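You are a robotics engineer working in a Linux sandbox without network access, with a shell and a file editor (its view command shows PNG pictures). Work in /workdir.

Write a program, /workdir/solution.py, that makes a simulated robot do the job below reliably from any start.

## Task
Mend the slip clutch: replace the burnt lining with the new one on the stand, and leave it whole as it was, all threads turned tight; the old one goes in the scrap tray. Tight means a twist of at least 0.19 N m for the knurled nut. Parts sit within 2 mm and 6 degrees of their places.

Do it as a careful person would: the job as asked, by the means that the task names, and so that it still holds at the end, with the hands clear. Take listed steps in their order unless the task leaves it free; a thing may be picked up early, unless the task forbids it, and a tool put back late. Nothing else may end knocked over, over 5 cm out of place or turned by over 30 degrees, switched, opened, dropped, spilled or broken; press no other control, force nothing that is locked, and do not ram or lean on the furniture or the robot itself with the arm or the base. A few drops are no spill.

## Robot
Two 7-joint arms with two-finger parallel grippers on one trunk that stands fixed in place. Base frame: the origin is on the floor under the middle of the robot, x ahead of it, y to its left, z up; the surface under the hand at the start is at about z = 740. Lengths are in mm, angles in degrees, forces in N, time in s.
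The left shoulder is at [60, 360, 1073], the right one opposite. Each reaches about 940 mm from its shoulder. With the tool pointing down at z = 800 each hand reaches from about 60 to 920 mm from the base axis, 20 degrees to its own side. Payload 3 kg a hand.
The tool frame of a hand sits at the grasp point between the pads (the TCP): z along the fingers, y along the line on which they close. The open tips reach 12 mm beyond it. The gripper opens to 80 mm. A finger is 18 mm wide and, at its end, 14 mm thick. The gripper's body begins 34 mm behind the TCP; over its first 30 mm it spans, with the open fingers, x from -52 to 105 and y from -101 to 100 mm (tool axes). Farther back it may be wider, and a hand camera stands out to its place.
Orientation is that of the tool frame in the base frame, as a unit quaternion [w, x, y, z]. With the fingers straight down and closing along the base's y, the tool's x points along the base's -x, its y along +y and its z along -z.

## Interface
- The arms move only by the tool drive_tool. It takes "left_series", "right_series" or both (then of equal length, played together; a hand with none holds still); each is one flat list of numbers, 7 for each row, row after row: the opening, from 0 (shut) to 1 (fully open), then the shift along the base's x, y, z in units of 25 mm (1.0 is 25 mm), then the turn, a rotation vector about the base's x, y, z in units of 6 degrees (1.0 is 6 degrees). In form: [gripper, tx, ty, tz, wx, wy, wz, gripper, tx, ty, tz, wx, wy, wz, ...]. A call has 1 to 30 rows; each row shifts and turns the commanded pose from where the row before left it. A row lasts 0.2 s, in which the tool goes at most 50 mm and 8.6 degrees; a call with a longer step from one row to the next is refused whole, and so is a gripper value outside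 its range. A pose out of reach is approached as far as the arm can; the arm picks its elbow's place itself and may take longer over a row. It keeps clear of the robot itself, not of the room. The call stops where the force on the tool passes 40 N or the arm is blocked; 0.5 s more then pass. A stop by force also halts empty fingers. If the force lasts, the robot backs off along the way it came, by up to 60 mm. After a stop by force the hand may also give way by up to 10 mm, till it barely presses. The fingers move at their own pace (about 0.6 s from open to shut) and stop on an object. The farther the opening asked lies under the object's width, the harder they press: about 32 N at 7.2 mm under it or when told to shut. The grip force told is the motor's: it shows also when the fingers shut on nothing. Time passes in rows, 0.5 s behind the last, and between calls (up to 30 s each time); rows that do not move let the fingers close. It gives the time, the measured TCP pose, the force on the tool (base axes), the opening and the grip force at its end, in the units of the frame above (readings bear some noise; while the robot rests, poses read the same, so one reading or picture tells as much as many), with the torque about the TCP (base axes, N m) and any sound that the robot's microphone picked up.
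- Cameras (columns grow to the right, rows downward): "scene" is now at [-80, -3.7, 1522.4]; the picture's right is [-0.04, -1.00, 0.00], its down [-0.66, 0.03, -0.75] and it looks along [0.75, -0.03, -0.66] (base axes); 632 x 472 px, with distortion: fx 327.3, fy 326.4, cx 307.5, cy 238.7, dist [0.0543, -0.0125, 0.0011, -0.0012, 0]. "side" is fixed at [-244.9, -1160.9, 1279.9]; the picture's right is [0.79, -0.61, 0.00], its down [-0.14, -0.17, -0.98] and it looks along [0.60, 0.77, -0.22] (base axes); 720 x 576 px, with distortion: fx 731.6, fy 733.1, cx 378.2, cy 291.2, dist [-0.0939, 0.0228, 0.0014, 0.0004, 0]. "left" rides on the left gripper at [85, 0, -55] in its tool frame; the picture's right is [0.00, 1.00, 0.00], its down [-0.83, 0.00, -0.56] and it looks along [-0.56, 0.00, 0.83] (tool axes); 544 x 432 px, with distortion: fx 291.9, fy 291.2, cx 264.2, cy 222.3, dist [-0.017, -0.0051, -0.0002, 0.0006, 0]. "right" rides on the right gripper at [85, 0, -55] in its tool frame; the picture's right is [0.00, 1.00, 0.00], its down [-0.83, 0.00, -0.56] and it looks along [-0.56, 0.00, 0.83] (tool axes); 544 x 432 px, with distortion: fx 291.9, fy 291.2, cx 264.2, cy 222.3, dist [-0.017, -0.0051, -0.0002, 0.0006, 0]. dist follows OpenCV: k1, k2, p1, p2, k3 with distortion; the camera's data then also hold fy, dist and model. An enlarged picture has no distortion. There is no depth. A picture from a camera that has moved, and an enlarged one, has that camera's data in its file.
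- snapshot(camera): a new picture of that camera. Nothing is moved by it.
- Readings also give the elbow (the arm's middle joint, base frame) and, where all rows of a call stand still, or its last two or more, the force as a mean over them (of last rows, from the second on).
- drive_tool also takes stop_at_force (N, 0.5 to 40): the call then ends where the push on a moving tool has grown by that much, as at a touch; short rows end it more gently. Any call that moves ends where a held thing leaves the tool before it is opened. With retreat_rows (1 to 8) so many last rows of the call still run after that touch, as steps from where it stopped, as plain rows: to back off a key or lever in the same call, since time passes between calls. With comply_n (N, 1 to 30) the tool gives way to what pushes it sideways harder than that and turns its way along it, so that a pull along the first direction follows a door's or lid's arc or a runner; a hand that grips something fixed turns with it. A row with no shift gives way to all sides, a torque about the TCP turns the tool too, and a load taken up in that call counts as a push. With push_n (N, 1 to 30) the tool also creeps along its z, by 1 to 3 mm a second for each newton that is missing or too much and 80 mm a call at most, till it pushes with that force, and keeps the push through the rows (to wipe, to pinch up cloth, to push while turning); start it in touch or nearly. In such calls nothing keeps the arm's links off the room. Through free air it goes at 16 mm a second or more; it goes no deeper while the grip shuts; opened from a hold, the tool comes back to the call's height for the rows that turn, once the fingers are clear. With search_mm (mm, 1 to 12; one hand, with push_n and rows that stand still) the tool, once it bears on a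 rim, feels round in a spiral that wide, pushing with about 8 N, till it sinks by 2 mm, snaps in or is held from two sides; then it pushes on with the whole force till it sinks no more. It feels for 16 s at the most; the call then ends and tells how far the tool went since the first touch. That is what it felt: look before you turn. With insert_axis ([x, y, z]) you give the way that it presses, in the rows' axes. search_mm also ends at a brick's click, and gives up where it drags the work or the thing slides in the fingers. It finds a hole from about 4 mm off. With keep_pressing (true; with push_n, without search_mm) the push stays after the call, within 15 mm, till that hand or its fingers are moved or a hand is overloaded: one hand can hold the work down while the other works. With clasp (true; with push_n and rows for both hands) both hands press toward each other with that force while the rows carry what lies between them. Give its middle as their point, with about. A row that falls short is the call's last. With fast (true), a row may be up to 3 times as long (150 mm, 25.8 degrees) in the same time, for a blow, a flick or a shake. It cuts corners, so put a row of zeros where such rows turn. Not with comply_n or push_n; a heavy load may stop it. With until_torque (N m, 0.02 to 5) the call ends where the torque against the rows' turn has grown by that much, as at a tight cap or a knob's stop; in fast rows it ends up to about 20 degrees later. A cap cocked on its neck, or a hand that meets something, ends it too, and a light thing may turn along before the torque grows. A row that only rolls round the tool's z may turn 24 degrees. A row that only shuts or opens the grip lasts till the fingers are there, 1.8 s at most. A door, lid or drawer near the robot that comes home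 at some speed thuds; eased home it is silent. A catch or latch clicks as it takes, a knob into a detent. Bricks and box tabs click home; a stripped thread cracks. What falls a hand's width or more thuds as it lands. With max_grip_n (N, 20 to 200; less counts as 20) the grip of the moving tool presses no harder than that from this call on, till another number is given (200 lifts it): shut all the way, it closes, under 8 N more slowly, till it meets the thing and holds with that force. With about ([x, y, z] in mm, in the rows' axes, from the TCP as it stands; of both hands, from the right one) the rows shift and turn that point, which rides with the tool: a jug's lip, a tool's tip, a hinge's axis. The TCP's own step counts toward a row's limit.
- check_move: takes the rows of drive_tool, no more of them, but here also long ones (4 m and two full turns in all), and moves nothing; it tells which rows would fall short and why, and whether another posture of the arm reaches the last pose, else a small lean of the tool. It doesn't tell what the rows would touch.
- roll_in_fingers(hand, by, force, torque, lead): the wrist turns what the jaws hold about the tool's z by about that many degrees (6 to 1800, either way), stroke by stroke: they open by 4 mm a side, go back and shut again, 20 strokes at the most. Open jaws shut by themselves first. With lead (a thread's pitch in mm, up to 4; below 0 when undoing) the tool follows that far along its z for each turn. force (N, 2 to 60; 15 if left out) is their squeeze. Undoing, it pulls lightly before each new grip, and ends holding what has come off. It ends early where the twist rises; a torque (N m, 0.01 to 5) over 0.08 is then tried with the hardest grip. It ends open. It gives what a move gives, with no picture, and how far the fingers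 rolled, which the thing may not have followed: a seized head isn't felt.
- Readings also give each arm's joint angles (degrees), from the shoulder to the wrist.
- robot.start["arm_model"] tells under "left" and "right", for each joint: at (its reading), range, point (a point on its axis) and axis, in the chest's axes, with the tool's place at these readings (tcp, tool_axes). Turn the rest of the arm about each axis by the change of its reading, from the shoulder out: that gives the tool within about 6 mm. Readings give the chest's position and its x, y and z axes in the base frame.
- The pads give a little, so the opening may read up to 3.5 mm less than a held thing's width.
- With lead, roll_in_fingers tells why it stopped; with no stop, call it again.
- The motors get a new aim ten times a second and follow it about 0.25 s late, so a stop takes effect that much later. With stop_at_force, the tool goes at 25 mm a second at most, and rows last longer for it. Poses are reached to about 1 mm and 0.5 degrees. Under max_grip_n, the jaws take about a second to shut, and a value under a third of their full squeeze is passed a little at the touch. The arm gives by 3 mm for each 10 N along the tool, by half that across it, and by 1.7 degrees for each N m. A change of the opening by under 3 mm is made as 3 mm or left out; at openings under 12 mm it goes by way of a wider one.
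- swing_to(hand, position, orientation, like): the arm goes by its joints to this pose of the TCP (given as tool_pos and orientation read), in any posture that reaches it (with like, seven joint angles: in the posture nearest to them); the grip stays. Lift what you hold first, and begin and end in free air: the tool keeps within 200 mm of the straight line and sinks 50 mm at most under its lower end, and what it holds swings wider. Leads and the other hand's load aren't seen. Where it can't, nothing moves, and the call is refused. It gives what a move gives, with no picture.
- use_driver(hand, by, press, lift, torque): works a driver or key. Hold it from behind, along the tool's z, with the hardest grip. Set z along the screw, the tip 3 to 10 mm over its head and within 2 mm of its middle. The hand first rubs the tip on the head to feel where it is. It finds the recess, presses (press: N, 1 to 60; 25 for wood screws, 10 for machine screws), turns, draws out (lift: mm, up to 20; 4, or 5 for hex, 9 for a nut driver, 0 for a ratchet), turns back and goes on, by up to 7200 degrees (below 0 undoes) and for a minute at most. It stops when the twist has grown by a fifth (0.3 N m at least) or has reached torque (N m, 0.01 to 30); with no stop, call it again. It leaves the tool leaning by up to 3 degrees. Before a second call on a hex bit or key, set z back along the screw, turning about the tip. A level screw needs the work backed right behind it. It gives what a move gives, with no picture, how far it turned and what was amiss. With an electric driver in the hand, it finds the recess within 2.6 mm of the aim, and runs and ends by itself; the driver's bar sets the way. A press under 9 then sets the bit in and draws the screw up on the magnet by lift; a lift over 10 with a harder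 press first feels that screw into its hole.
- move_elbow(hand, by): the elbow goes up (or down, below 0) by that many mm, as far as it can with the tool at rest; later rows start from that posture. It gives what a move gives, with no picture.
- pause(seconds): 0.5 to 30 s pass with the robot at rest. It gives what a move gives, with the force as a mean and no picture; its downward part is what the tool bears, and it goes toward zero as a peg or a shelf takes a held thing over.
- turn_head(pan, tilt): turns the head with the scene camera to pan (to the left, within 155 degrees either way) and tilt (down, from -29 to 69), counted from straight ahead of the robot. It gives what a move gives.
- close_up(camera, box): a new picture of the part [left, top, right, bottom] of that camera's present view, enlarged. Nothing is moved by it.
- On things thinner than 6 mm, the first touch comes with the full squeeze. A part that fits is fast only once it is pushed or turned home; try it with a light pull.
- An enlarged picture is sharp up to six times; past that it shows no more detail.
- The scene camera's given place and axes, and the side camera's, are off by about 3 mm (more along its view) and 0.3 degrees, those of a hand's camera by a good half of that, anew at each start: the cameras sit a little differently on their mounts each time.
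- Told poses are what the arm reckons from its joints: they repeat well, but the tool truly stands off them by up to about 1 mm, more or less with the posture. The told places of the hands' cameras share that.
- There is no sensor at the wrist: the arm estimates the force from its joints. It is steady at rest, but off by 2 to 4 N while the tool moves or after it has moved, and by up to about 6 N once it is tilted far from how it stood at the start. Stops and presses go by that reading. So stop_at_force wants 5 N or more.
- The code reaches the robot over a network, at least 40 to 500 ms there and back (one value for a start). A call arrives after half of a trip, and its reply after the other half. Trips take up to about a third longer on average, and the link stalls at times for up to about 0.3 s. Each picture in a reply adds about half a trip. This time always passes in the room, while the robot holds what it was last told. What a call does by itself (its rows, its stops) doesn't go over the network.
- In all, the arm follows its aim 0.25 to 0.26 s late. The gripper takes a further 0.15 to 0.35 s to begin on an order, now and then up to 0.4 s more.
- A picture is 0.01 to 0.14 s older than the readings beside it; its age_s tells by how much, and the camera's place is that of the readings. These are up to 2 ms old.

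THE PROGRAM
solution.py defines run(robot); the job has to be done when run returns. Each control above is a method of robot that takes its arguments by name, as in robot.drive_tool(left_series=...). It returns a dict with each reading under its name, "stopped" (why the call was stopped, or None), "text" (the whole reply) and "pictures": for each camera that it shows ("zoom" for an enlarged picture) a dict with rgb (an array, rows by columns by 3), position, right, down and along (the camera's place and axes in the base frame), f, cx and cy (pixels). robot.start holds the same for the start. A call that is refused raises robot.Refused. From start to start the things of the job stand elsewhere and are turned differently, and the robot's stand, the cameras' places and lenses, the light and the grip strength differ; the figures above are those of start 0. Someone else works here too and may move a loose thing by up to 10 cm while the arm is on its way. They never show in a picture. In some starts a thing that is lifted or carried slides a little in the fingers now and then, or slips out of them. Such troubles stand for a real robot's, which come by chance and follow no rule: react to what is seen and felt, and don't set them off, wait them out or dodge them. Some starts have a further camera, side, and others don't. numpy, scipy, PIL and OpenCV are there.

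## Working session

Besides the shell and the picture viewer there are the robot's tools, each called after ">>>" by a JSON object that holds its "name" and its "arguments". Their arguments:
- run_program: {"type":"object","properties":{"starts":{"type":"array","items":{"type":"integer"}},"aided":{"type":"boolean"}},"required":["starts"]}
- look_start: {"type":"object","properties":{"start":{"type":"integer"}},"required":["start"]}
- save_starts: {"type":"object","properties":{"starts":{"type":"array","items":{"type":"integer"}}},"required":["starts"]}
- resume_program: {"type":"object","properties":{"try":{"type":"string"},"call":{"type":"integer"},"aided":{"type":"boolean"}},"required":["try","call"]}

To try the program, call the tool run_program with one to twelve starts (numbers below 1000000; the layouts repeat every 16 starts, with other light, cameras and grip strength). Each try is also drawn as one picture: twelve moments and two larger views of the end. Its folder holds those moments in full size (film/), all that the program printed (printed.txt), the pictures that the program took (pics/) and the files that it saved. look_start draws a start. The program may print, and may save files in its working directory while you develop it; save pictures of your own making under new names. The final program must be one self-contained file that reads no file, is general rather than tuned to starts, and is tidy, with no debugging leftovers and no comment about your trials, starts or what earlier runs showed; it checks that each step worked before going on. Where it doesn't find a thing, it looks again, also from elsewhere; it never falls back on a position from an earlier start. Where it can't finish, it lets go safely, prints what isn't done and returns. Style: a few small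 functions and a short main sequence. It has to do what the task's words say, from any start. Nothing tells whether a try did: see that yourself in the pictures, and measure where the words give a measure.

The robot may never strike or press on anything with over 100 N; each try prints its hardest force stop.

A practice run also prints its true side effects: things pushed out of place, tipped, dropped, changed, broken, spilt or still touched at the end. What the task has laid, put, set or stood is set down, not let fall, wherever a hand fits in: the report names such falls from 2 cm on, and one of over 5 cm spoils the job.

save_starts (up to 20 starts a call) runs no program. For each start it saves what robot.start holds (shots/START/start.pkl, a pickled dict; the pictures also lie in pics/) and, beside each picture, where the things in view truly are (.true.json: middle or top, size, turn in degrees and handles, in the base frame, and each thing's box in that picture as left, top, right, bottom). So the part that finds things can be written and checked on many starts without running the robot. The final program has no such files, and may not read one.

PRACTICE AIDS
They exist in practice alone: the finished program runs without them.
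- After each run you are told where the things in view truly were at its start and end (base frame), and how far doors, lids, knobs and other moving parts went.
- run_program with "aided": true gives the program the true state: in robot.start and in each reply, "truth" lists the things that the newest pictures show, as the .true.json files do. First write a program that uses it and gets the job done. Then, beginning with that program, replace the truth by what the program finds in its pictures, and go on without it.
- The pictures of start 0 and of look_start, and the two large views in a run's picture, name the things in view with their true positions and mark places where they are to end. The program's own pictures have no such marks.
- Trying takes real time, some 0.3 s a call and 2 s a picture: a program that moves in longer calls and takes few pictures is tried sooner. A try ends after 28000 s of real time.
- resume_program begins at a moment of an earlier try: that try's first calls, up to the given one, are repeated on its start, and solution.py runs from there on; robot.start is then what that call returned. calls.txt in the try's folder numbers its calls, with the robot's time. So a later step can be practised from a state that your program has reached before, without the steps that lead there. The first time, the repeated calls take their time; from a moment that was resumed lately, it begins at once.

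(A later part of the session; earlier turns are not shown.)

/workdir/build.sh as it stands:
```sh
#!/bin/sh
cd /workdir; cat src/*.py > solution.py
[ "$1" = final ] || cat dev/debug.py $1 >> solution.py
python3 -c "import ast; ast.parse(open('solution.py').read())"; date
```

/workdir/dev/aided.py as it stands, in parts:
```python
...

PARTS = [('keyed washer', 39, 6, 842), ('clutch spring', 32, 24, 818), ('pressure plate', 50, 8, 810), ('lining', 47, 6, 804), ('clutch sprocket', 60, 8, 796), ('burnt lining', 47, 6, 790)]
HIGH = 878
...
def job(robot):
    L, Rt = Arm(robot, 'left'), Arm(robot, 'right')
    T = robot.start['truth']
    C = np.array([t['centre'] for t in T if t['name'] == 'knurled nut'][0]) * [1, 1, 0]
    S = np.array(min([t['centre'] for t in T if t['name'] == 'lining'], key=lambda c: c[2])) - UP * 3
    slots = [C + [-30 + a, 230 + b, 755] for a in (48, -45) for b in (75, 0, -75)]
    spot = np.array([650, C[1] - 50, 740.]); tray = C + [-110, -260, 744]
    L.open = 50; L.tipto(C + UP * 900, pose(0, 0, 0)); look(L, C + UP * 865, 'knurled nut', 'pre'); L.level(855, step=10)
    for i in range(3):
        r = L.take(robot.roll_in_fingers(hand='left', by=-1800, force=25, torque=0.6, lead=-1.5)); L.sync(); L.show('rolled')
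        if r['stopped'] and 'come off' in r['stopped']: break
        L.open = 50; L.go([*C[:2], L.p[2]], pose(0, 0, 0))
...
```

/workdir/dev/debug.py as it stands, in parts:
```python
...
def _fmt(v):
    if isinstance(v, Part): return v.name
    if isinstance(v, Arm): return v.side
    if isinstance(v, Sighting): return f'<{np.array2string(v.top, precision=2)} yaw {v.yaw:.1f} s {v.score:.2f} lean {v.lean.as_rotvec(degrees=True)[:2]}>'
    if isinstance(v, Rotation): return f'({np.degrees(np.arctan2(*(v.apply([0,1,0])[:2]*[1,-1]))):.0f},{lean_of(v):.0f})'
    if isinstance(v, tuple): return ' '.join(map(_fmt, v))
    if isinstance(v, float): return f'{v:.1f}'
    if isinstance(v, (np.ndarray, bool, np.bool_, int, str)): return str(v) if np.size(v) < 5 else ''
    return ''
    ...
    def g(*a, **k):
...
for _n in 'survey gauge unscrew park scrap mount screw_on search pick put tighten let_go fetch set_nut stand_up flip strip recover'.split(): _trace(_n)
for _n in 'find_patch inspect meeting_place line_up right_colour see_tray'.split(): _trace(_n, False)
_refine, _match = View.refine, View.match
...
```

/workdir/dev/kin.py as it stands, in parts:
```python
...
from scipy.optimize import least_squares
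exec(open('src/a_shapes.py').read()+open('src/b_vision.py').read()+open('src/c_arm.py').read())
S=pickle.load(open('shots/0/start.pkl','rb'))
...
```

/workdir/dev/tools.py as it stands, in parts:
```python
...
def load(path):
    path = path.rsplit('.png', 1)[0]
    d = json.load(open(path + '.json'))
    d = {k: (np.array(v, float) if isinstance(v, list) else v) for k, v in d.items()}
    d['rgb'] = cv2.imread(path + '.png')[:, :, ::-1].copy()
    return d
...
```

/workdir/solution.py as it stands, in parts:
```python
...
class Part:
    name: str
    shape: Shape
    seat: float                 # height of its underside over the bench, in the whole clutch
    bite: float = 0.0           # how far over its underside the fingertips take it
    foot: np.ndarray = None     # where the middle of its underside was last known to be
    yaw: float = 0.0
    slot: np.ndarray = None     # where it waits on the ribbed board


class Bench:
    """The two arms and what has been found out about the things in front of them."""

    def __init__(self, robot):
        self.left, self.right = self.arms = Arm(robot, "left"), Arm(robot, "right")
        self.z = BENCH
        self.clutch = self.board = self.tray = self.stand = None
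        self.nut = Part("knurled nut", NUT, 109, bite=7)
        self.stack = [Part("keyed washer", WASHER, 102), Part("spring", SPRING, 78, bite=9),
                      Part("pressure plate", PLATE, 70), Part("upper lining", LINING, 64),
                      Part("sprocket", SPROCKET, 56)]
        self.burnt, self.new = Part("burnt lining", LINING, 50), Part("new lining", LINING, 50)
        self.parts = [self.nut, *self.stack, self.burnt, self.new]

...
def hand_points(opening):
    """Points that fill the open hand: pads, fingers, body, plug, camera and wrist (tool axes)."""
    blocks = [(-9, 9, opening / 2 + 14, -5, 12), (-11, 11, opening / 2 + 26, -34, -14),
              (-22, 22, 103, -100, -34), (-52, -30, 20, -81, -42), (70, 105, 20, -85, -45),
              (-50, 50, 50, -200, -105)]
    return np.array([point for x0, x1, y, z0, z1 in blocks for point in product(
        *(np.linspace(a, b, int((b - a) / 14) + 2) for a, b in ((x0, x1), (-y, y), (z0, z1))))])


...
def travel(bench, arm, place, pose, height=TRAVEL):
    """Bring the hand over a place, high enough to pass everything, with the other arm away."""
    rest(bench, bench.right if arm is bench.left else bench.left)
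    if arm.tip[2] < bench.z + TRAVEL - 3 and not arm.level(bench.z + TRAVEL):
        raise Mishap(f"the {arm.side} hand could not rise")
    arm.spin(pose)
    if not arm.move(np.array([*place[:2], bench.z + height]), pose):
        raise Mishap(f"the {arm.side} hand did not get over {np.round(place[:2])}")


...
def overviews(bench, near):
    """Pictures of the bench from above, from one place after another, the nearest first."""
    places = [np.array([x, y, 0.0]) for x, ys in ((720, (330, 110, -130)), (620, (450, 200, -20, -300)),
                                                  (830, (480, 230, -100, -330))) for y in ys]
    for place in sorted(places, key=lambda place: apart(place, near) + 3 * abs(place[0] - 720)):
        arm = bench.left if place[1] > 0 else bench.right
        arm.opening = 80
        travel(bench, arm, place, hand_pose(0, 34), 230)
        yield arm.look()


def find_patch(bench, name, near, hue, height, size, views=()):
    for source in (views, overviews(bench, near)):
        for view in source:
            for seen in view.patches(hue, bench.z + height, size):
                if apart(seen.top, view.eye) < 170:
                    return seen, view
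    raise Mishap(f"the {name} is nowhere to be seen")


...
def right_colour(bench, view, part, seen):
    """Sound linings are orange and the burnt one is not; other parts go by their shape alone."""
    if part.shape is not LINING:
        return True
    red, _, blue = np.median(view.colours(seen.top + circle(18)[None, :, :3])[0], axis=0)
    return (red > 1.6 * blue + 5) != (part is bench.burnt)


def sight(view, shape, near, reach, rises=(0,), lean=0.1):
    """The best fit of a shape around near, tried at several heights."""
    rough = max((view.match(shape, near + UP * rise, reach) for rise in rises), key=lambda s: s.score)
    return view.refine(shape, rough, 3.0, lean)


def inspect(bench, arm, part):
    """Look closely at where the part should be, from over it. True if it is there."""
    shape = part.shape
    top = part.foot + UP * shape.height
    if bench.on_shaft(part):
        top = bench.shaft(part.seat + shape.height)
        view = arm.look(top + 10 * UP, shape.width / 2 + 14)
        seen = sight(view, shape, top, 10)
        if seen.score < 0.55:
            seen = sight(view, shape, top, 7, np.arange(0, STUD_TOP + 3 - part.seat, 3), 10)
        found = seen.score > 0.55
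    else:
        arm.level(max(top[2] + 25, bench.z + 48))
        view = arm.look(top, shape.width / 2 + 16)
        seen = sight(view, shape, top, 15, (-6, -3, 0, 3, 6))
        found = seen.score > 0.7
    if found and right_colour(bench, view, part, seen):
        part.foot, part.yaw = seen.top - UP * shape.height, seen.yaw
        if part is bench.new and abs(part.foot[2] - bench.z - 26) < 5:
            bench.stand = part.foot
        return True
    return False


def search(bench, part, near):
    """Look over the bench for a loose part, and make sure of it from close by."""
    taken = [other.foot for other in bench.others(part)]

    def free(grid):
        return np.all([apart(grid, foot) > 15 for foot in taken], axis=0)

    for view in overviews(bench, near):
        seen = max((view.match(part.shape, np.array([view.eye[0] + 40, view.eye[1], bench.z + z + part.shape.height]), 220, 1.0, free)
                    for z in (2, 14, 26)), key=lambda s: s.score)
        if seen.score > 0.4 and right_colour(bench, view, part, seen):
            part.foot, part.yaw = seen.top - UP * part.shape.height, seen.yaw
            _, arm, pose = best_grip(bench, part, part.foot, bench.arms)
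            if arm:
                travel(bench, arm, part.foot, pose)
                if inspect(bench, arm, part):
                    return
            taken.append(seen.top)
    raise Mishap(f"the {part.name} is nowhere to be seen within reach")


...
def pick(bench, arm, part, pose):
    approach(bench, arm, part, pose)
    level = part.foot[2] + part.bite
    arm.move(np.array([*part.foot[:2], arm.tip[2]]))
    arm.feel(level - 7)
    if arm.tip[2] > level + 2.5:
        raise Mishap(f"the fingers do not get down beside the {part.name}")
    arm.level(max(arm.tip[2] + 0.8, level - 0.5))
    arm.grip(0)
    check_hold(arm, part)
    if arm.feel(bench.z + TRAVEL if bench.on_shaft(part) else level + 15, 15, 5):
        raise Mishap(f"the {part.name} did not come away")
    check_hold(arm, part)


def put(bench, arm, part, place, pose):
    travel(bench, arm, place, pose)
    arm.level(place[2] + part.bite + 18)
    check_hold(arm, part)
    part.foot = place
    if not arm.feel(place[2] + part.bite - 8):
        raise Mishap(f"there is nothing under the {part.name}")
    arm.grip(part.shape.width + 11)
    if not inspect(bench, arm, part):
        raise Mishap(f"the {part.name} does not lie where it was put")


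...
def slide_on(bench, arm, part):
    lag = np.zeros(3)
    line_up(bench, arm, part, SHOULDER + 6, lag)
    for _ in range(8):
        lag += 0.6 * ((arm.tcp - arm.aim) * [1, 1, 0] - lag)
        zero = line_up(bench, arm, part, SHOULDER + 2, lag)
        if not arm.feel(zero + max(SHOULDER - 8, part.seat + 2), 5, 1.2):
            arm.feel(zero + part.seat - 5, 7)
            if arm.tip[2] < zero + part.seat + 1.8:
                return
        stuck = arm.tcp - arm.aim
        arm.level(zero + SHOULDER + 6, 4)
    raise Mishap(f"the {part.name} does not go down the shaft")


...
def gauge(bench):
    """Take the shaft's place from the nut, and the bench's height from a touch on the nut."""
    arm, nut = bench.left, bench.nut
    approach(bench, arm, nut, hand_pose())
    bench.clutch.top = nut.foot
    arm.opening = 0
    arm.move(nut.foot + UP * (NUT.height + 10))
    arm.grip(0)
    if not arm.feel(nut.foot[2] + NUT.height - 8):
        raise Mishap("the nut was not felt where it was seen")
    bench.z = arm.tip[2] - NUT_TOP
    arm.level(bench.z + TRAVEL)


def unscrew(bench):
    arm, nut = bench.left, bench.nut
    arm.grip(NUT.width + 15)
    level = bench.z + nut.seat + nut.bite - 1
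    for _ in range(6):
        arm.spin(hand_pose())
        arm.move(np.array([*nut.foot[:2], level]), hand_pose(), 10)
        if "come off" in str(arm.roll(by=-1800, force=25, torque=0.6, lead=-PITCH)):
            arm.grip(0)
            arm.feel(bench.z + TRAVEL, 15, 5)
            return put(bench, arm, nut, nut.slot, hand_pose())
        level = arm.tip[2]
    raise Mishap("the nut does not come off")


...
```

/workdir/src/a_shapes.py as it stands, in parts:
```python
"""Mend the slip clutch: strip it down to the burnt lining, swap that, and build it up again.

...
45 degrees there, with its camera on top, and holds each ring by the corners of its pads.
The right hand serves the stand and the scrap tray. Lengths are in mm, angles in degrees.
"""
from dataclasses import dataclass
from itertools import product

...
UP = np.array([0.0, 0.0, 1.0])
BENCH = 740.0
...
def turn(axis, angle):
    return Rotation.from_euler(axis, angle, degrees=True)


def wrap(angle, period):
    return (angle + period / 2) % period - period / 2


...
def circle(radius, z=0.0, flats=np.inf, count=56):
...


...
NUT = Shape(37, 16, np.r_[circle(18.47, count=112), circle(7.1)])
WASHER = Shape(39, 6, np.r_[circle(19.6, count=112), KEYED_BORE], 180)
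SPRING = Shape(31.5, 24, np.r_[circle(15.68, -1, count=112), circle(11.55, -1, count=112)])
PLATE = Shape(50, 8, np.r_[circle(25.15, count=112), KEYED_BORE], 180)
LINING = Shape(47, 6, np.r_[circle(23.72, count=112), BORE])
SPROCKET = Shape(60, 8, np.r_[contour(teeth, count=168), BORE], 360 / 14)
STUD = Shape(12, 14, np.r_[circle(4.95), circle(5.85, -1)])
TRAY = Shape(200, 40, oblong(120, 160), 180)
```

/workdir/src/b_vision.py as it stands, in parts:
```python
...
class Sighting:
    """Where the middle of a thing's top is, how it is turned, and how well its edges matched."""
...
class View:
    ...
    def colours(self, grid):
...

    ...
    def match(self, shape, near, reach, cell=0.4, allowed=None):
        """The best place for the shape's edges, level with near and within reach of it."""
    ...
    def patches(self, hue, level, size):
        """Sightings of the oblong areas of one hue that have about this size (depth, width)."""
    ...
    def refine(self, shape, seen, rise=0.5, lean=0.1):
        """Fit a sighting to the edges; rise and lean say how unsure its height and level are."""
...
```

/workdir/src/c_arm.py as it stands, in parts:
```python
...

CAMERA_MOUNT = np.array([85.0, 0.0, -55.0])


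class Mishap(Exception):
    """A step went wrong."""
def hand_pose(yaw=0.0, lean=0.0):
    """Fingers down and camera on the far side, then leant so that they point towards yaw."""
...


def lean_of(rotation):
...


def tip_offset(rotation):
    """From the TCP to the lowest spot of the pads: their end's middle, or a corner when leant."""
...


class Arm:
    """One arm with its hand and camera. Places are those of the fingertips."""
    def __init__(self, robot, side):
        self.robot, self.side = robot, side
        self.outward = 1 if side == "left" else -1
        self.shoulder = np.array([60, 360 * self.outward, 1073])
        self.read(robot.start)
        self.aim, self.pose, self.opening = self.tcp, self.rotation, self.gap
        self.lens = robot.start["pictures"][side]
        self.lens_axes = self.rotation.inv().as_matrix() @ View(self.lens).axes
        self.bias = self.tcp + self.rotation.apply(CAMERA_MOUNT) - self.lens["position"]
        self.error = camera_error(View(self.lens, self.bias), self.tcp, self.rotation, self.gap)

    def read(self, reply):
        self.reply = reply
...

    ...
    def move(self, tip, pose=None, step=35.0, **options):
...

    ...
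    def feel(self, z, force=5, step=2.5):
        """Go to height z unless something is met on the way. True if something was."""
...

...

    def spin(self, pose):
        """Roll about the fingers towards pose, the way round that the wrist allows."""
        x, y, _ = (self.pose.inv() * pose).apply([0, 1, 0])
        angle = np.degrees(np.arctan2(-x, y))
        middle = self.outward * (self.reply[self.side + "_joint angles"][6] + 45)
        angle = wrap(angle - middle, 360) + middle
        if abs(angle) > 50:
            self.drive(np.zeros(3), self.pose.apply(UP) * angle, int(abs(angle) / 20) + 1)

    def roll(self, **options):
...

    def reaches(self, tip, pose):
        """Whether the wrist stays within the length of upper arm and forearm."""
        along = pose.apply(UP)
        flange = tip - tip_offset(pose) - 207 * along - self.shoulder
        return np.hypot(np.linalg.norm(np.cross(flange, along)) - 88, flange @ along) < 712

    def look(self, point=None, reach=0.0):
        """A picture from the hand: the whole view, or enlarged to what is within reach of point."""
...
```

```bash
cd /workdir && cp -r src dev/src_v1 && python3 - <<'E'
p='src/c_arm.py'; s=open(p).read()
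s=s.replace("""        self.aim, self.pose, self.opening = self.tcp, self.rotation, self.gap
        self.lens =""","""        self.aim, self.pose, self.opening = self.tcp, self.rotation, self.gap
        self.load, self.skew = None, 0.0    # the part in the fingers, and its yaw from the hand's
        self.lens =""")
s=s.replace("""    def reaches(self, tip, pose):""","""    def bearing(self, place, swing=0.0):
        \"\"\"The yaw that lies outward by swing from the line from the shoulder to place.\"\"\"
        x, y, _ = place - self.shoulder
        return np.degrees(np.arctan2(y, x)) + self.outward * swing

    def reaches(self, tip, pose):""")
s=s.replace("""    def spin(self, pose):""","""    def holds(self):
        return self.load is not None and abs(self.gap - self.load.shape.width) < 4

    def release(self):
        self.grip(self.load.shape.width + PLAY)
        self.load = None

    def spin(self, pose):""")
s=s.replace("""CAMERA_MOUNT = np.array([85.0, 0.0, -55.0])
""","""CAMERA_MOUNT = np.array([85.0, 0.0, -55.0])
PLAY = 11       # how much wider than a part the fingers open
""")
open(p,'w').write(s)
E
cat > src/d_bench.py <<'E'


# ---------------------------------------------------------------- the bench

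SHOULDER, STUD_TOP, NUT_TOP, TRAVEL = 109, 123, 125, 142    # heights over the bench
LEAN = 45
SWING = 35      # a leaning hand points this far outward, so that the wrist stays bent
ROOM = 12       # the gap that the hand likes to keep from other things


@dataclass(eq=False)
class Part:
    name: str
    shape: Shape
    seat: float                 # height over the bench at which its underside rests on the shaft
    bite: float = 0.0           # how far over its underside the fingertips take it
    foot: np.ndarray = None     # where the middle of its underside was last known to be
    yaw: float = 0.0
    slot: np.ndarray = None     # where it waits on the ribbed board


@dataclass
class Grip:
    """A way to hold a hand around a part, and the room that this leaves it."""
    arm: Arm
    yaw: float
    lean: float
    room: float = ROOM

    @property
    def pose(self):
        return hand_pose(self.yaw, self.lean)


class Bench:
    """The two arms and what has been found out about the things in front of them."""

    def __init__(self, robot):
        self.left, self.right = self.arms = Arm(robot, "left"), Arm(robot, "right")
        self.z = BENCH
        self.clutch = self.board = self.tray = self.stand = None
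        self.nut = Part("knurled nut", NUT, 119, bite=7)
        self.stack = [self.nut, Part("keyed washer", WASHER, 102), Part("spring", SPRING, 78, bite=9),
                      Part("pressure plate", PLATE, 70), Part("upper lining", LINING, 64),
                      Part("sprocket", SPROCKET, 56)]
        self.burnt, self.new = Part("burnt lining", LINING, 50), Part("new lining", LINING, 50)

    def shaft(self, height):
        return np.array([*self.clutch.top[:2], self.z + height])

    def on_shaft(self, part):
        return apart(part.foot, self.clutch.top) < 9

    def shaft_grip(self):
        """The leaning left hand, with a tooth of the sprocket pointing at each finger."""
        yaw = self.left.bearing(self.clutch.top, SWING + 5)
        return Grip(self.left, yaw + wrap(self.clutch.yaw - yaw, SPROCKET.period), LEAN)

    def others(self, part):
        parts = [*self.stack, self.burnt, self.new]
        return [other for other in parts if other is not part and other.foot is not None]

    def obstacles(self, part, foot):
        """What stands around the part at foot, as boxes (middle of the top, yaw, depth, width)."""
        boxes = [(self.shaft(NUT_TOP), 0, 50, 50), (self.shaft(14), self.clutch.yaw, 80, 110),
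                 (self.board.top, self.board.yaw, 160, 230)]
        if not self.in_tray(foot):
            boxes.append((self.tray.top, self.tray.yaw, 120, 160))
        if self.stand is not None:
            boxes.append((self.stand - 16 * UP, 0, 100, 100))
            if apart(self.stand, foot) > 9:
                boxes.append((self.stand + 8 * UP, 0, 30, 30))
        return boxes + [(other.foot + UP * other.shape.height, 0, *[0.9 * other.shape.width] * 2)
                        for other in self.others(part)]

    def in_tray(self, place):
        x, y, _ = turn("z", -self.tray.yaw).apply(place - self.tray.top)
        return abs(x) < 50 and abs(y) < 70


def apart(a, b):
    return np.linalg.norm((a - b)[..., :2], axis=-1)


@cache
def hand_points(opening, outward):
    """Points that fill the open hand: pads, fingers, body, plug, camera and wrist (tool axes)."""
    blocks = [(-9, 9, 0, opening / 2 + 14, -5, 12), (-11, 11, 0, opening / 2 + 26, -34, -14),
              (-22, 22, 0, 103, -100, -34), (-52, -30, 0, 20, -81, -42), (70, 105, 0, 20, -85, -45),
              (-50, 50, 0, 50, -200, -105), (-55, 55, -88 * outward, 55, -200, -160)]
    return np.array([point for x0, x1, y, half, z0, z1 in blocks for point in product(*(
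        np.linspace(a, b, int((b - a) / 14) + 2) for a, b in ((x0, x1), (y - half, y + half), (z0, z1))))])


def room_for(bench, part, foot, arm, yaw, lean):
    """That grip on the part at foot, with the gap to whatever rises above it; -1 if out of reach."""
    pose = hand_pose(yaw, lean)
    if not all(arm.reaches(np.array([*foot[:2], z]), pose) for z in (foot[2] - 7, bench.z + TRAVEL)):
        return Grip(arm, yaw, lean, -1)
    points = foot - tip_offset(pose) + pose.apply(hand_points(part.shape.width + PLAY, arm.outward))
    room = 3 * ROOM
    for top, box_yaw, depth, width in bench.obstacles(part, foot):
        if top[2] > foot[2] + 4:
            x, y, z = turn("z", -box_yaw).apply(points - top).T
            outside = np.maximum([abs(x) - depth / 2, abs(y) - width / 2, z], 0)
            room = min(room, np.linalg.norm(outside, axis=0).min())
    return Grip(arm, yaw, lean, room)


def grips(bench, part, foot, arms, leans=range(0, 46, 5)):
    """The grips that these arms can take on the part at foot, the roomiest and easiest first."""
    ranked = []
    for arm, lean in product(arms, leans):
        easiest = SWING if lean > 30 else 10
        for swing in range(25, 56, 5) if lean > 30 else range(-10, 56 if lean else 170, 10):
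            yaw = arm.bearing(foot, swing)
            if part.shape is SPROCKET:
                yaw += wrap(part.yaw - yaw, SPROCKET.period)
            grip = room_for(bench, part, foot, arm, yaw, lean)
            if grip.room >= 0:
                ranked.append((lean / 8 + abs(swing - easiest) / 100 - min(grip.room, ROOM), grip))
    return [grip for _, grip in sorted(ranked, key=lambda entry: entry[0])]


def meeting_place(bench, part, lean):
    """A free spot on the bench where one hand can leave a part for the other."""
    def room(spot):
        left = room_for(bench, part, spot, bench.left, bench.left.bearing(spot, SWING), LEAN)
        right = [room_for(bench, part, spot, bench.right, bench.right.bearing(spot, swing), lean)
                 for swing in (0, 40)]
        return min(left.room, max(grip.room for grip in right))

    spots = [bench.shaft(0) + [x, y, 0] for x in range(-100, -190, -20) for y in range(-160, 90, 20)]
    return max(spots, key=room)


def rise(bench, arm):
    if arm.tip[2] < bench.z + TRAVEL - 3 and not arm.level(bench.z + TRAVEL):
        raise Mishap(f"the {arm.side} hand could not rise")


def rest(bench, arm):
    home = np.array([600, 430 * arm.outward, bench.z + 220])
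    if apart(arm.tip, home) > 30:
        rise(bench, arm)
        arm.spin(hand_pose(10 * arm.outward))
        arm.move(home, hand_pose(10 * arm.outward))


def travel(bench, arm, place, pose, height=TRAVEL):
    """Bring the hand over a place, high enough to pass everything, with the other arm away."""
    rest(bench, bench.right if arm is bench.left else bench.left)
    rise(bench, arm)
    arm.spin(pose)
    if not arm.move(np.array([*place[:2], bench.z + height]), pose):
        raise Mishap(f"the {arm.side} hand did not get over {np.round(place[:2])}")


# ---------------------------------------------------------------- finding things

def overviews(bench, near):
    """Pictures of the bench from above, from one place after another, the nearest first."""
    rows = (720, (330, 110, -130)), (620, (450, 200, -20, -300)), (830, (480, 230, -100, -330))
    places = [np.array([x, y, 0.0]) for x, ys in rows for y in ys]
    for place in sorted(places, key=lambda place: apart(place, near) + 3 * abs(place[0] - 720)):
        arm = bench.left if place[1] > 0 else bench.right
        arm.opening = 0 if arm.load else 80
        travel(bench, arm, place, hand_pose(0, 34), 230)
        yield arm.look()


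def find_patch(bench, name, near, hue, height, size):
    for view in overviews(bench, near):
        for seen in view.patches(hue, bench.z + height, size):
            if apart(seen.top, view.eye) < 170:
                return seen, view
    raise Mishap(f"the {name} is nowhere to be seen")


def find_tray(bench):
    near = bench.tray.top if bench.tray else bench.shaft(0) - [0, 250, 0]
    seen, view = find_patch(bench, "scrap tray", near, 357, TRAY.height, (120, 160))
    bench.tray = view.match(TRAY, seen.top, 15, 1.5)


def find_board(bench):
    """Find the ribbed board and give each part its slot; those lying on it have moved with it."""
    near = bench.board.top if bench.board else bench.shaft(0) + [0, 250, 0]
    bench.board, _ = find_patch(bench, "ribbed board", near, 38, 15, (160, 230))
    layout = (45, 85), (45, 22), (45, -40), (-38, 76), (-38, 0), (-38, -76)
    for part, (x, y) in zip(bench.stack, layout):
        slot = bench.board.top + turn("z", bench.board.yaw).apply([x, y, 0])
        if part.slot is not None and apart(part.foot, part.slot) < 15:
            part.foot = part.foot + slot - part.slot
        part.slot = slot


def survey(bench):
    bench.clutch, _ = find_patch(bench, "clutch", np.array([720, 100, 0]), 222, 10, (80, 110))
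    for part in [*bench.stack, bench.burnt]:
        part.foot = bench.shaft(part.seat)
    find_board(bench)
    find_tray(bench)
    search(bench, bench.new, bench.tray.top)


def right_colour(bench, view, part, seen):
    """Sound linings are orange and the burnt one is not; other parts go by their shape alone."""
    if part.shape is not LINING:
        return True
    red, _, blue = np.median(view.colours(seen.top + circle(18)[None, :, :3])[0], axis=0)
    return (red > 1.6 * blue + 5) != (part is bench.burnt)


def sight(view, shape, near, reach, rises=(0,), lean=0.1):
    """The best fit of a shape around near, tried at several heights."""
    rough = max((view.match(shape, near + UP * rise, reach) for rise in rises), key=lambda s: s.score)
    return view.refine(shape, rough, 3.0, lean)


def inspect(bench, arm, part):
    """Look closely at where the part should be, from over it. True if it is there."""
    shape, on_shaft = part.shape, bench.on_shaft(part)
    if on_shaft:
        top, enough = bench.shaft(part.seat + shape.height), 0.55
        view = arm.look(top + 10 * UP, shape.width / 2 + 14)
        seen = sight(view, shape, top, 10)
        if seen.score < enough:
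            seen = sight(view, shape, top, 7, np.arange(0, STUD_TOP + 3 - part.seat, 3), 10)
    else:
        top, enough = part.foot + UP * shape.height, 0.7
        arm.feel(max(top[2] + 25, bench.z + 48), 10, 5)
        view = arm.look(top, shape.width / 2 + 16)
        seen = sight(view, shape, top, 15, (-6, -3, 0, 3, 6))
        if seen.score < enough:
            seen = view.refine(shape, seen, 5.0, 15)
    if seen.score < enough or not right_colour(bench, view, part, seen):
        return False
    part.foot = seen.top - UP * shape.height
    part.yaw = bench.clutch.yaw if on_shaft and shape.period == 180 else seen.yaw
    if part is bench.new and abs(part.foot[2] - bench.z - 26) < 5:
        bench.stand = part.foot
    return True


def search(bench, part, near):
    """Look over the bench for a loose part, and make sure of it from close by."""
    taken = [other.foot for other in bench.others(part)]

    def free(grid):
        return np.all([apart(grid, foot) > 15 for foot in taken], axis=0)

    for view in overviews(bench, near):
        middle = np.array([view.eye[0] + 40, view.eye[1], bench.z + part.shape.height])
        seen = max((view.match(part.shape, middle + UP * z, 220, 1.0, free) for z in (2, 14, 26)),
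                   key=lambda s: s.score)
        if seen.score > 0.4 and right_colour(bench, view, part, seen):
            part.foot, part.yaw = seen.top - UP * part.shape.height, seen.yaw
            for grip in grips(bench, part, part.foot, bench.arms)[:1]:
                travel(bench, grip.arm, part.foot, grip.pose)
                if inspect(bench, grip.arm, part):
                    return
            taken.append(seen.top)
    raise Mishap(f"the {part.name} is nowhere to be seen within reach")
E
cat > src/e_job.py <<'E'


# ---------------------------------------------------------------- handling parts

def check_hold(arm):
    if not arm.holds():
        raise Mishap(f"the {arm.load.name} is not in the fingers")


def lift(bench, arm, part, z):
    """Shut the fingers on the part and pull lightly. True if it came along."""
    arm.load = part
    arm.grip(0)
    check_hold(arm)
    stuck = arm.feel(z, 12, 5)
    check_hold(arm)
    return not stuck


def pick(bench, grip, part):
    arm = grip.arm
    arm.opening = part.shape.width + PLAY
    travel(bench, arm, part.foot, grip.pose)
    if not inspect(bench, arm, part):
        raise Mishap(f"the {part.name} is not where it was")
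    level = part.foot[2] + part.bite
    arm.move(np.array([*part.foot[:2], arm.tip[2]]))
    arm.feel(level - 7)
    if arm.tip[2] > level + 2.5:
        raise Mishap(f"the fingers do not get down beside the {part.name}")
    arm.level(max(arm.tip[2] + 0.8, level - 0.5))
    arm.skew = part.yaw - grip.yaw
    if not lift(bench, arm, part, bench.z + TRAVEL if bench.on_shaft(part) else level + 20):
        raise Mishap(f"the {part.name} does not come away")


def put(bench, grip, place):
    arm, part = grip.arm, grip.arm.load
    level = place[2] + part.bite
    travel(bench, arm, place, grip.pose)
    landed = arm.feel(level + 18, 10, 5) or arm.feel(level - 10)
    check_hold(arm)
    if not landed or arm.tip[2] > level + 7:
        raise Mishap(f"there is no place for the {part.name} there")
    arm.level(arm.tip[2] + 1)
    arm.release()
    part.foot = place
    if not inspect(bench, arm, part):
        raise Mishap(f"the {part.name} does not lie where it was put")


def lay_down(bench, arm):
    """Put the load on its slot, or else on a meeting place. True if that is where it belongs."""
    part, lean = arm.load, round(lean_of(arm.pose) / 5) * 5
    if arm is bench.right:
        place = meeting_place(bench, part, lean)
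        grip = grips(bench, part, place, [arm], [lean])[0]
    else:
        place = meeting_place(bench, part, 10) if part.slot is None else part.slot
        grip = Grip(arm, arm.bearing(place, SWING), lean)
        if lean == 0 and part.shape.period:
            skew = bench.clutch.yaw - bench.shaft_grip().yaw
            grip.yaw += wrap(skew - arm.skew - 45, part.shape.period) + 45
    put(bench, grip, place)
    return arm is bench.left


def line_up(bench, arm, height, lag):
    """See the load and the stud in one picture, and bring the load's underside to height over the
    shaft. Returns where the fingertips would be with that underside on the bench."""
    check_hold(arm)
    part, shape = arm.load, arm.load.shape
    top = arm.tip + UP * (shape.height - part.bite)
    stud = bench.shaft(STUD_TOP)
    view = arm.look((top + stud) / 2, shape.width / 2 + 14)
    held = sight(view, shape, top, 7, (-3, 0), 10)
    stud = view.refine(STUD, view.match(STUD, stud, 3, 0.25), 0.1)
    if held.score < 0.6 or held.lean.magnitude() > 0.1:
        raise Mishap(f"the {part.name} has shifted in the fingers")
    if stud.score > 0.6:
        bench.clutch.top = stud.top
    fix = turn("z", wrap(bench.clutch.yaw - held.yaw, shape.period) if shape.period else 0)
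    foot = held.top - UP * shape.height
    pose = fix * arm.pose
    tip = bench.shaft(height) - fix.apply(foot - arm.tcp) - lag + tip_offset(pose)
    if arm.tip[2] > tip[2] + 8:
        arm.move(np.array([*tip[:2], arm.tip[2] - 3]), pose)
    arm.move(tip, pose, 2.5, stop_at_force=5)
    return tip[2] - height


def slide_on(bench, arm):
    """Thread the load on the shaft and down to its seat, lining it up anew whenever it catches."""
    part = arm.load
    mouth = STUD_TOP if part is bench.nut else SHOULDER
    lag = np.zeros(3)
    line_up(bench, arm, mouth + 6, lag)
    for _ in range(8):
        lag += 0.6 * ((arm.tcp - arm.aim) * [1, 1, 0] - lag)
        zero = line_up(bench, arm, mouth + 2, lag)
        if not arm.feel(zero + mouth - 8, 5, 1.2):
            arm.feel(zero + part.seat - 7, 7)
        check_hold(arm)
        if arm.tip[2] < zero + part.seat + 1.8:
            return
        arm.level(zero + mouth + 6, 4)
    raise Mishap(f"the {part.name} does not go down the shaft")


# ---------------------------------------------------------------- the nut

PITCH = 1.5
TORQUE = 0.4


def touch_nut(bench):
    """The height of the nut's top, by touch; the hand is left open around the nut."""
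    arm = bench.left
    arm.opening = 0
    travel(bench, arm, bench.nut.foot, hand_pose(), TRAVEL + 5)
    arm.grip(0)
    if not arm.feel(bench.z + NUT_TOP - 10):
        raise Mishap("the nut was not felt where it was seen")
    top = arm.tip[2]
    arm.level(top + 4)
    arm.grip(NUT.width + PLAY)
    arm.feel(top - 10)
    return top


def gauge(bench):
    """Take the shaft's place from the tight nut, and the bench's height from a touch on it."""
    arm, top = bench.left, bench.shaft(NUT_TOP)
    travel(bench, arm, top, hand_pose())
    seen = sight(arm.look(top, 35), NUT, top, 12)
    if seen.score < 0.55:
        raise Mishap("the nut is not seen on the clutch")
    bench.clutch.top = bench.nut.foot = seen.top - UP * NUT.height
    bench.z = touch_nut(bench) - NUT_TOP


def twist(bench, way, torque):
    """Turn the nut on (1) or off (-1) by some strokes. True if they ended early."""
    arm = bench.left
    arm.spin(hand_pose())
    arm.move(np.array([*bench.nut.foot[:2], arm.tip[2]]), hand_pose(), 10)
    return bool(arm.roll(by=1800 * way, force=25, torque=torque, lead=PITCH * way))


def unscrew(bench):
    """Turn the nut off, and end with it in the left hand."""
    arm = bench.left
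    touch_nut(bench)
    for _ in range(6):
        if twist(bench, -1, 0.6):
            level = arm.tip[2]
            if lift(bench, arm, bench.nut, bench.z + TRAVEL):
                return
            arm.release()
            arm.level(level)
    raise Mishap("the nut does not come off")


# ---------------------------------------------------------------- the job

def park(bench, part):
    """Take the part from wherever it is towards the place where it waits. True once it is there."""
    choice = [bench.shaft_grip()] if bench.on_shaft(part) else grips(bench, part, part.foot, bench.arms)
    if part is bench.nut and bench.on_shaft(part):
        unscrew(bench)
    else:
        pick(bench, choice[0], part)
    return lay_down(bench, choice[0].arm)


def scrap(bench, part):
    """Bring the part a step nearer to the scrap tray. True once it lies in it."""
    if not bench.in_tray(part.foot):
        choice = grips(bench, part, part.foot, [bench.right], range(0, 16, 5))
        if bench.on_shaft(part) or not choice or choice[0].room < ROOM / 2:
            park(bench, part)
            return False
        pick(bench, choice[0], part)
        put(bench, Grip(bench.right, 0, choice[0].lean), bench.tray.top - 36 * UP)
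    find_tray(bench)
    return bench.in_tray(part.foot)


def mount(bench, part):
    """Bring the part a step nearer to its seat on the shaft. True once it sits there."""
    arm, at_shaft = bench.left, bench.shaft_grip()

    def fits(grip):
        skew = wrap(part.yaw - grip.yaw - bench.clutch.yaw + at_shaft.yaw, 180)
        return grip.room > 3 and (part.shape.period != 180 or abs(skew) < 8)

    if not bench.on_shaft(part):
        choice = [grip for grip in grips(bench, part, part.foot, [arm], [LEAN]) if fits(grip)]
        if not choice or (part.slot is None and choice[0].room < ROOM):
            park(bench, part)
            return False
        pick(bench, choice[0], part)
        travel(bench, arm, bench.shaft(0), at_shaft.pose)
        slide_on(bench, arm)
        arm.release()
        part.foot = bench.shaft(part.seat)
    travel(bench, arm, part.foot, at_shaft.pose)
    if not inspect(bench, arm, part):
        raise Mishap(f"the {part.name} is not seen on the shaft")
    if part.foot[2] > bench.z + part.seat + 3:
        park(bench, part)
        return False
    return True


def tighten(bench, nut):
    """Turn the nut on till it takes the torque. True if it is then as low as it was at first."""
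    touch_nut(bench)
    for _ in range(5):
        if twist(bench, 1, TORQUE):
            break
    return touch_nut(bench) < bench.z + NUT_TOP + 0.7 and twist(bench, 1, TORQUE)


def recover(bench, part):
    """Take stock after a mishap: put the part down if it is still held, else look for it."""
    for arm in bench.arms:
        if arm.load:
            arm.grip(0)
            part.foot = np.array([*arm.tip[:2], bench.z])
            if not arm.holds():
                arm.release()
        arm.feel(max(arm.tip[2], bench.z + TRAVEL), 20, 5)
    find_board(bench)
    find_tray(bench)
    for arm in bench.arms:
        if arm.load:
            return lay_down(bench, arm)
    if bench.on_shaft(part):
        travel(bench, bench.left, bench.shaft(0), bench.shaft_grip().pose)
        if inspect(bench, bench.left, part):
            return
    search(bench, part, part.foot)


def persist(bench, step, part):
    """Repeat a step till it is done, taking stock after each mishap."""
    trouble = None
    for _ in range(10):
        try:
            if trouble:
                recover(bench, part)
                trouble = None
            if step(bench, part):
                return
        except Mishap as mishap:
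            trouble = mishap
    raise trouble or Mishap("it does not succeed")


def run(robot):
    bench = Bench(robot)
    survey(bench)
    gauge(bench)
    for part in bench.stack:
        persist(bench, park, part)
    persist(bench, scrap, bench.burnt)
    for part in [bench.new, *bench.stack[::-1]]:
        persist(bench, mount, part)
    persist(bench, tighten, bench.nut)
    rest(bench, bench.left)
E
sed -i 's/^from itertools import product/from functools import cache\nfrom itertools import product/' src/a_shapes.py
sed -i "s/for _n in 'find_patch inspect meeting_place line_up right_colour see_tray'/for _n in 'find_patch inspect meeting_place line_up touch_nut'/; s/    if isinstance(v, Arm): return v.side/    if isinstance(v, Arm): return v.side\n    if isinstance(v, Grip): return f'{v.arm.side}({v.yaw:.0f},{v.lean:.0f}) room {v.room:.0f}'/" dev/debug.py
./build.sh
cat > /tmp/t1.py <<'E'
import pickle,types,time
exec(''.join(open('/workdir/src/'+f).read() for f in sorted(__import__('os').listdir('/workdir/src'))))
r=types.SimpleNamespace(start=pickle.load(open('/workdir/shots/0/start.pkl','rb')))
b=Bench(r)
for yc,st in ((50,(907,-169)),(200,(810,-21)),(100,(762,-13)),(150,(860,-60))):
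    b.clutch=Sighting(np.array([790,yc,750.]),0,1); b.board=Sighting(np.array([760,yc+230,755.]),0,1); b.tray=Sighting(np.array([680,yc-260,780.]),0,1)
    b.stand=b.new.foot=np.array([*st,766.])
    for p in [*b.stack,b.burnt]: p.foot=b.shaft(p.seat)
    layout = (45, 85), (45, 22), (45, -40), (-38, 76), (-38, 0), (-38, -76)
    o=[]
    for p,(x,y) in zip(b.stack,layout):
        p.foot=b.board.top+[x,y,0]; g=room_for(b,p,p.foot,b.left,b.left.bearing(p.foot,SWING),45); o.append((round(g.yaw),round(g.room)))
    t=time.time(); m=meeting_place(b,b.burnt,10); t=time.time()-t
    f=lambda gs:[(g.arm.side,round(g.yaw),g.lean,round(g.room)) for g in gs[:1]]
    print(yc,round(b.shaft_grip().yaw),o,m,'%.1f'%t,f(grips(b,b.burnt,m,[b.left],[45])),f(grips(b,b.burnt,m,[b.right])),'stand',f(grips(b,b.new,b.stand,[b.left],[45])),f(grips(b,b.new,b.stand,b.arms)))
E
python3 /tmp/t1.py
```

```text
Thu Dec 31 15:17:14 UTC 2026
50 26 [(35, 36), (31, 6), (26, 10), (35, 31), (28, 11), (22, 7)] [650.  70. 740.] 0.1 [('left', 9, 45, 36)] [('right', 26, 0, 26)] stand [] [('right', 3, 30, 36)]
200 26 [(47, 36), (42, 9), (37, 11), (47, 19), (41, 14), (34, 10)] [650. 200. 740.] 0.1 [('left', 20, 45, 36)] [('right', 34, 10, 26)] stand [('left', -2, 45, 1)] [('right', 14, 10, 32)]
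100 26 [(39, 36), (34, 7), (30, 10), (39, 29), (32, 11), (26, 8)] [630.  80. 740.] 0.1 [('left', 9, 45, 36)] [('right', 28, 0, 33)] stand [('left', 27, 45, 13)] [('right', 26, 0, 20)]
150 26 [(43, 36), (38, 8), (33, 10), (43, 24), (37, 12), (30, 9)] [650. 150. 740.] 0.1 [('left', 15, 45, 36)] [('right', 31, 0, 19)] stand [] [('right', 11, 25, 36)]
```

>>> {"name": "run_program", "arguments": {"starts": [5,11,2,0,7,14], "aided": true}}

```text
start 5: the program ran to its end; ended at 1354 s after 488 calls; force stops 0; side effects: none; picture: runs/012_start5/film.png
truly, at the start (base frame, mm): lining middle [907.0, -169.0, 769.0], turned -67.0 degrees; clutch sprocket middle [790.0, 50.0, 800.0], turned -90.0 degrees; lining middle [790.0, 50.0, 807.0], turned -90.0 degrees; pressure plate middle [790.0, 50.0, 814.0], turned -90.0 degrees; clutch spring middle [790.0, 50.0, 830.0], turned -90.0 degrees; keyed washer middle [790.0, 50.0, 845.0], turned -90.0 degrees; knurled nut middle [790.0, 50.0, 857.0], turned -90.0 degrees; burnt lining middle [790.0, 50.0, 793.0], turned -90.0 degrees; scrap tray top [680.0, -210.0, 744.0], turned -90.0 degrees; scrap tray middle [680.0, -210.0, 760.0], turned -90.0 degrees; ribbed board middle [760.0, 280.0, 747.0], turned -90.0 degrees
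truly, at the end (base frame, mm): lining middle [790.0, 50.0, 793.0], turned -21.0 degrees; clutch sprocket middle [789.0, 50.0, 800.0], turned -115.0 degrees; lining middle [790.0, 50.0, 807.0], turned -86.0 degrees; pressure plate middle [790.0, 50.0, 814.0], turned -90.0 degrees; clutch spring middle [789.0, 50.0, 830.0], turned -106.0 degrees; keyed washer middle [790.0, 50.0, 845.0], turned -90.0 degrees; knurled nut middle [790.0, 50.0, 857.0], turned -87.0 degrees; burnt lining middle [681.0, -208.0, 747.0], turned -133.0 degrees; scrap tray top [680.0, -210.0, 744.0], turned -90.0 degrees; ribbed board middle [760.0, 280.0, 747.0], turned -90.0 degrees; scrap tray middle [680.0, -210.0, 760.0], turned -90.0 degrees

start 11: the program ran to its end; ended at 936 s after 399 calls; force stops 0; side effects: cl upper is still touched; picture: runs/012_start11/film.png
truly, at the start (base frame, mm): lining middle [810.0, -21.0, 769.0], turned -86.0 degrees; clutch sprocket middle [790.0, 200.0, 800.0], turned -90.0 degrees; lining middle [790.0, 200.0, 807.0], turned -90.0 degrees; pressure plate middle [790.0, 200.0, 814.0], turned -90.0 degrees; clutch spring middle [790.0, 200.0, 830.0], turned -90.0 degrees; keyed washer middle [790.0, 200.0, 845.0], turned -90.0 degrees; knurled nut middle [790.0, 200.0, 857.0], turned -90.0 degrees; burnt lining middle [790.0, 200.0, 793.0], turned -90.0 degrees; scrap tray top [680.0, -60.0, 744.0], turned -90.0 degrees; scrap tray middle [680.0, -60.0, 760.0], turned -90.0 degrees; ribbed board middle [760.0, 430.0, 747.0], turned -90.0 degrees
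truly, at the end (base frame, mm): lining middle [790.0, 200.0, 793.0], turned -63.0 degrees; clutch sprocket middle [790.0, 200.0, 800.0], turned -90.0 degrees; lining middle [710.0, 432.0, 773.0], turned -65.0 degrees; pressure plate middle [722.0, 504.0, 759.0], turned -68.0 degrees; clutch spring middle [804.0, 387.0, 767.0], turned -78.0 degrees; keyed washer middle [805.0, 450.0, 758.0], turned -74.0 degrees; knurled nut middle [805.0, 514.0, 763.0], turned 168.0 degrees; burnt lining middle [681.0, -59.0, 747.0], turned -129.0 degrees; scrap tray top [680.0, -60.0, 744.0], turned -90.0 degrees; ribbed board middle [760.0, 430.0, 747.0], turned -90.0 degrees; slip clutch leaflet middle [1070.0, 196.0, 873.0], turned -101.0 degrees; parts tray middle [1090.0, 650.0, 770.0], turned -90.0 degrees; scrap tray middle [680.0, -60.0, 760.0], turned -90.0 degrees
crash Mishap('there is no place for the upper lining there')

start 2: the program ran to its end; ended at 1038 s after 343 calls; force stops 0; side effects: none; picture: runs/012_start2/film.png
truly, at the start (base frame, mm): lining middle [762.0, -13.0, 769.0], turned -91.0 degrees; clutch sprocket middle [790.0, 100.0, 800.0], turned -90.0 degrees; lining middle [790.0, 100.0, 807.0], turned -90.0 degrees; pressure plate middle [790.0, 100.0, 814.0], turned -90.0 degrees; clutch spring middle [790.0, 100.0, 830.0], turned -90.0 degrees; keyed washer middle [790.0, 100.0, 845.0], turned -90.0 degrees; knurled nut middle [790.0, 100.0, 857.0], turned -90.0 degrees; burnt lining middle [790.0, 100.0, 793.0], turned -90.0 degrees; scrap tray top [680.0, -160.0, 744.0], turned -90.0 degrees; scrap tray middle [680.0, -160.0, 760.0], turned -90.0 degrees; stand middle [762.0, -13.0, 757.0], turned -91.0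 degrees; ribbed board middle [760.0, 330.0, 747.0], turned -90.0 degrees
truly, at the end (base frame, mm): lining middle [790.0, 100.0, 793.0], turned -92.0 degrees; clutch sprocket middle [791.0, 100.0, 800.0], turned -115.0 degrees; lining middle [790.0, 100.0, 807.0], turned -90.0 degrees; pressure plate middle [790.0, 100.0, 814.0], turned -90.0 degrees; clutch spring middle [789.0, 100.0, 830.0], turned -104.0 degrees; keyed washer middle [790.0, 100.0, 845.0], turned -90.0 degrees; knurled nut middle [790.0, 100.0, 857.0], turned -65.0 degrees; burnt lining middle [680.0, -158.0, 747.0], turned -135.0 degrees; scrap tray top [680.0, -160.0, 744.0], turned -90.0 degrees; ribbed board middle [760.0, 330.0, 747.0], turned -90.0 degrees; scrap tray middle [680.0, -160.0, 760.0], turned -90.0 degrees

start 0: the program ran to its end; ended at 707 s after 278 calls; force stops 0; side effects: none; picture: runs/012_start0/film.png
truly, at the start (base frame, mm): lining middle [803.0, 31.0, 769.0], turned -83.0 degrees; clutch sprocket middle [790.0, 150.0, 800.0], turned -90.0 degrees; lining middle [790.0, 150.0, 807.0], turned -90.0 degrees; pressure plate middle [790.0, 150.0, 814.0], turned -90.0 degrees; clutch spring middle [790.0, 150.0, 830.0], turned -90.0 degrees; keyed washer middle [790.0, 150.0, 845.0], turned -90.0 degrees; knurled nut middle [790.0, 150.0, 857.0], turned -90.0 degrees; burnt lining middle [790.0, 150.0, 793.0], turned -90.0 degrees; scrap tray top [680.0, -110.0, 744.0], turned -90.0 degrees; scrap tray middle [680.0, -110.0, 760.0], turned -90.0 degrees
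truly, at the end (base frame, mm): lining middle [803.0, 31.0, 769.0], turned -83.0 degrees; clutch sprocket middle [722.0, 303.0, 759.0], turned -87.0 degrees; lining middle [723.0, 378.0, 758.0], turned -79.0 degrees; pressure plate middle [724.0, 454.0, 759.0], turned -73.0 degrees; clutch spring middle [806.0, 338.0, 767.0], turned -82.0 degrees; keyed washer middle [806.0, 400.0, 758.0], turned -78.0 degrees; knurled nut middle [807.0, 465.0, 763.0], turned 154.0 degrees; burnt lining middle [647.0, 149.0, 743.0], turned -96.0 degrees; scrap tray top [680.0, -110.0, 744.0], turned -90.0 degrees; scrap tray middle [680.0, -110.0, 760.0], turned -90.0 degrees; ribbed board middle [760.0, 380.0, 747.0], turned -90.0 degrees; stand middle [803.0, 31.0, 757.0], turned -83.0 degrees
crash Mishap('the right hand did not get over [657. 146.]')

start 7: the program ran to its end; ended at 849 s after 352 calls; force stops 0; side effects: cl lower is still touched; picture: runs/012_start7/film.png
truly, at the start (base frame, mm): lining middle [809.0, -127.0, 769.0], turned -76.0 degrees; clutch sprocket middle [790.0, 50.0, 800.0], turned -90.0 degrees; lining middle [790.0, 50.0, 807.0], turned -90.0 degrees; pressure plate middle [790.0, 50.0, 814.0], turned -90.0 degrees; clutch spring middle [790.0, 50.0, 830.0], turned -90.0 degrees; keyed washer middle [790.0, 50.0, 845.0], turned -90.0 degrees; knurled nut middle [790.0, 50.0, 857.0], turned -90.0 degrees; burnt lining middle [790.0, 50.0, 793.0], turned -90.0 degrees; scrap tray top [680.0, -210.0, 744.0], turned -90.0 degrees; scrap tray middle [680.0, -210.0, 760.0], turned -90.0 degrees; ribbed board middle [760.0, 280.0, 747.0], turned -90.0 degrees
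truly, at the end (base frame, mm): lining middle [643.0, 69.0, 758.0], turned -63.0 degrees; clutch sprocket middle [722.0, 204.0, 759.0], turned -95.0 degrees; lining middle [723.0, 280.0, 758.0], turned -88.0 degrees; pressure plate middle [722.0, 356.0, 759.0], turned -81.0 degrees; clutch spring middle [805.0, 240.0, 767.0], turned -89.0 degrees; keyed washer middle [805.0, 301.0, 758.0], turned -86.0 degrees; knurled nut middle [806.0, 365.0, 763.0], turned -76.0 degrees; burnt lining middle [682.0, -211.0, 747.0], turned -134.0 degrees; scrap tray top [680.0, -210.0, 744.0], turned -90.0 degrees; ribbed board middle [760.0, 280.0, 747.0], turned -90.0 degrees; stand middle [809.0, -127.0, 757.0], turned -76.0 degrees; scrap tray middle [680.0, -210.0, 760.0], turned -90.0 degrees; slip clutch leaflet middle [1025.0, -15.0, 873.0], turned -95.0 degrees
crash Mishap('there is no place for the new lining there')

start 14: the program ran to its end; ended at 1124 s after 434 calls; force stops 0; side effects: none; picture: runs/012_start14/film.png
truly, at the start (base frame, mm): lining middle [832.0, -137.0, 769.0], turned -105.0 degrees; clutch sprocket middle [790.0, 100.0, 800.0], turned -90.0 degrees; lining middle [790.0, 100.0, 807.0], turned -90.0 degrees; pressure plate middle [790.0, 100.0, 814.0], turned -90.0 degrees; clutch spring middle [790.0, 100.0, 830.0], turned -90.0 degrees; keyed washer middle [790.0, 100.0, 845.0], turned -90.0 degrees; knurled nut middle [790.0, 100.0, 857.0], turned -90.0 degrees; burnt lining middle [790.0, 100.0, 793.0], turned -90.0 degrees; scrap tray top [680.0, -160.0, 744.0], turned -90.0 degrees; scrap tray middle [680.0, -160.0, 760.0], turned -90.0 degrees; stand middle [832.0, -137.0, 757.0], turned -105.0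 degrees; ribbed board middle [760.0, 330.0, 747.0], turned -90.0 degrees
truly, at the end (base frame, mm): lining middle [790.0, 100.0, 793.0], turned -65.0 degrees; clutch sprocket middle [791.0, 100.0, 800.0], turned -116.0 degrees; lining middle [790.0, 100.0, 807.0], turned -97.0 degrees; pressure plate middle [790.0, 100.0, 814.0], turned -90.0 degrees; clutch spring middle [790.0, 100.0, 830.0], turned -105.0 degrees; keyed washer middle [790.0, 101.0, 845.0], turned -90.0 degrees; knurled nut middle [790.0, 100.0, 857.0], turned -65.0 degrees; burnt lining middle [680.0, -160.0, 747.0], turned -130.0 degrees; scrap tray top [680.0, -160.0, 744.0], turned -90.0 degrees; ribbed board middle [760.0, 330.0, 747.0], turned -90.0 degrees; scrap tray middle [680.0, -160.0, 760.0], turned -90.0 degrees; stand middle [832.0, -137.0, 757.0], turned -105.0 degrees
```

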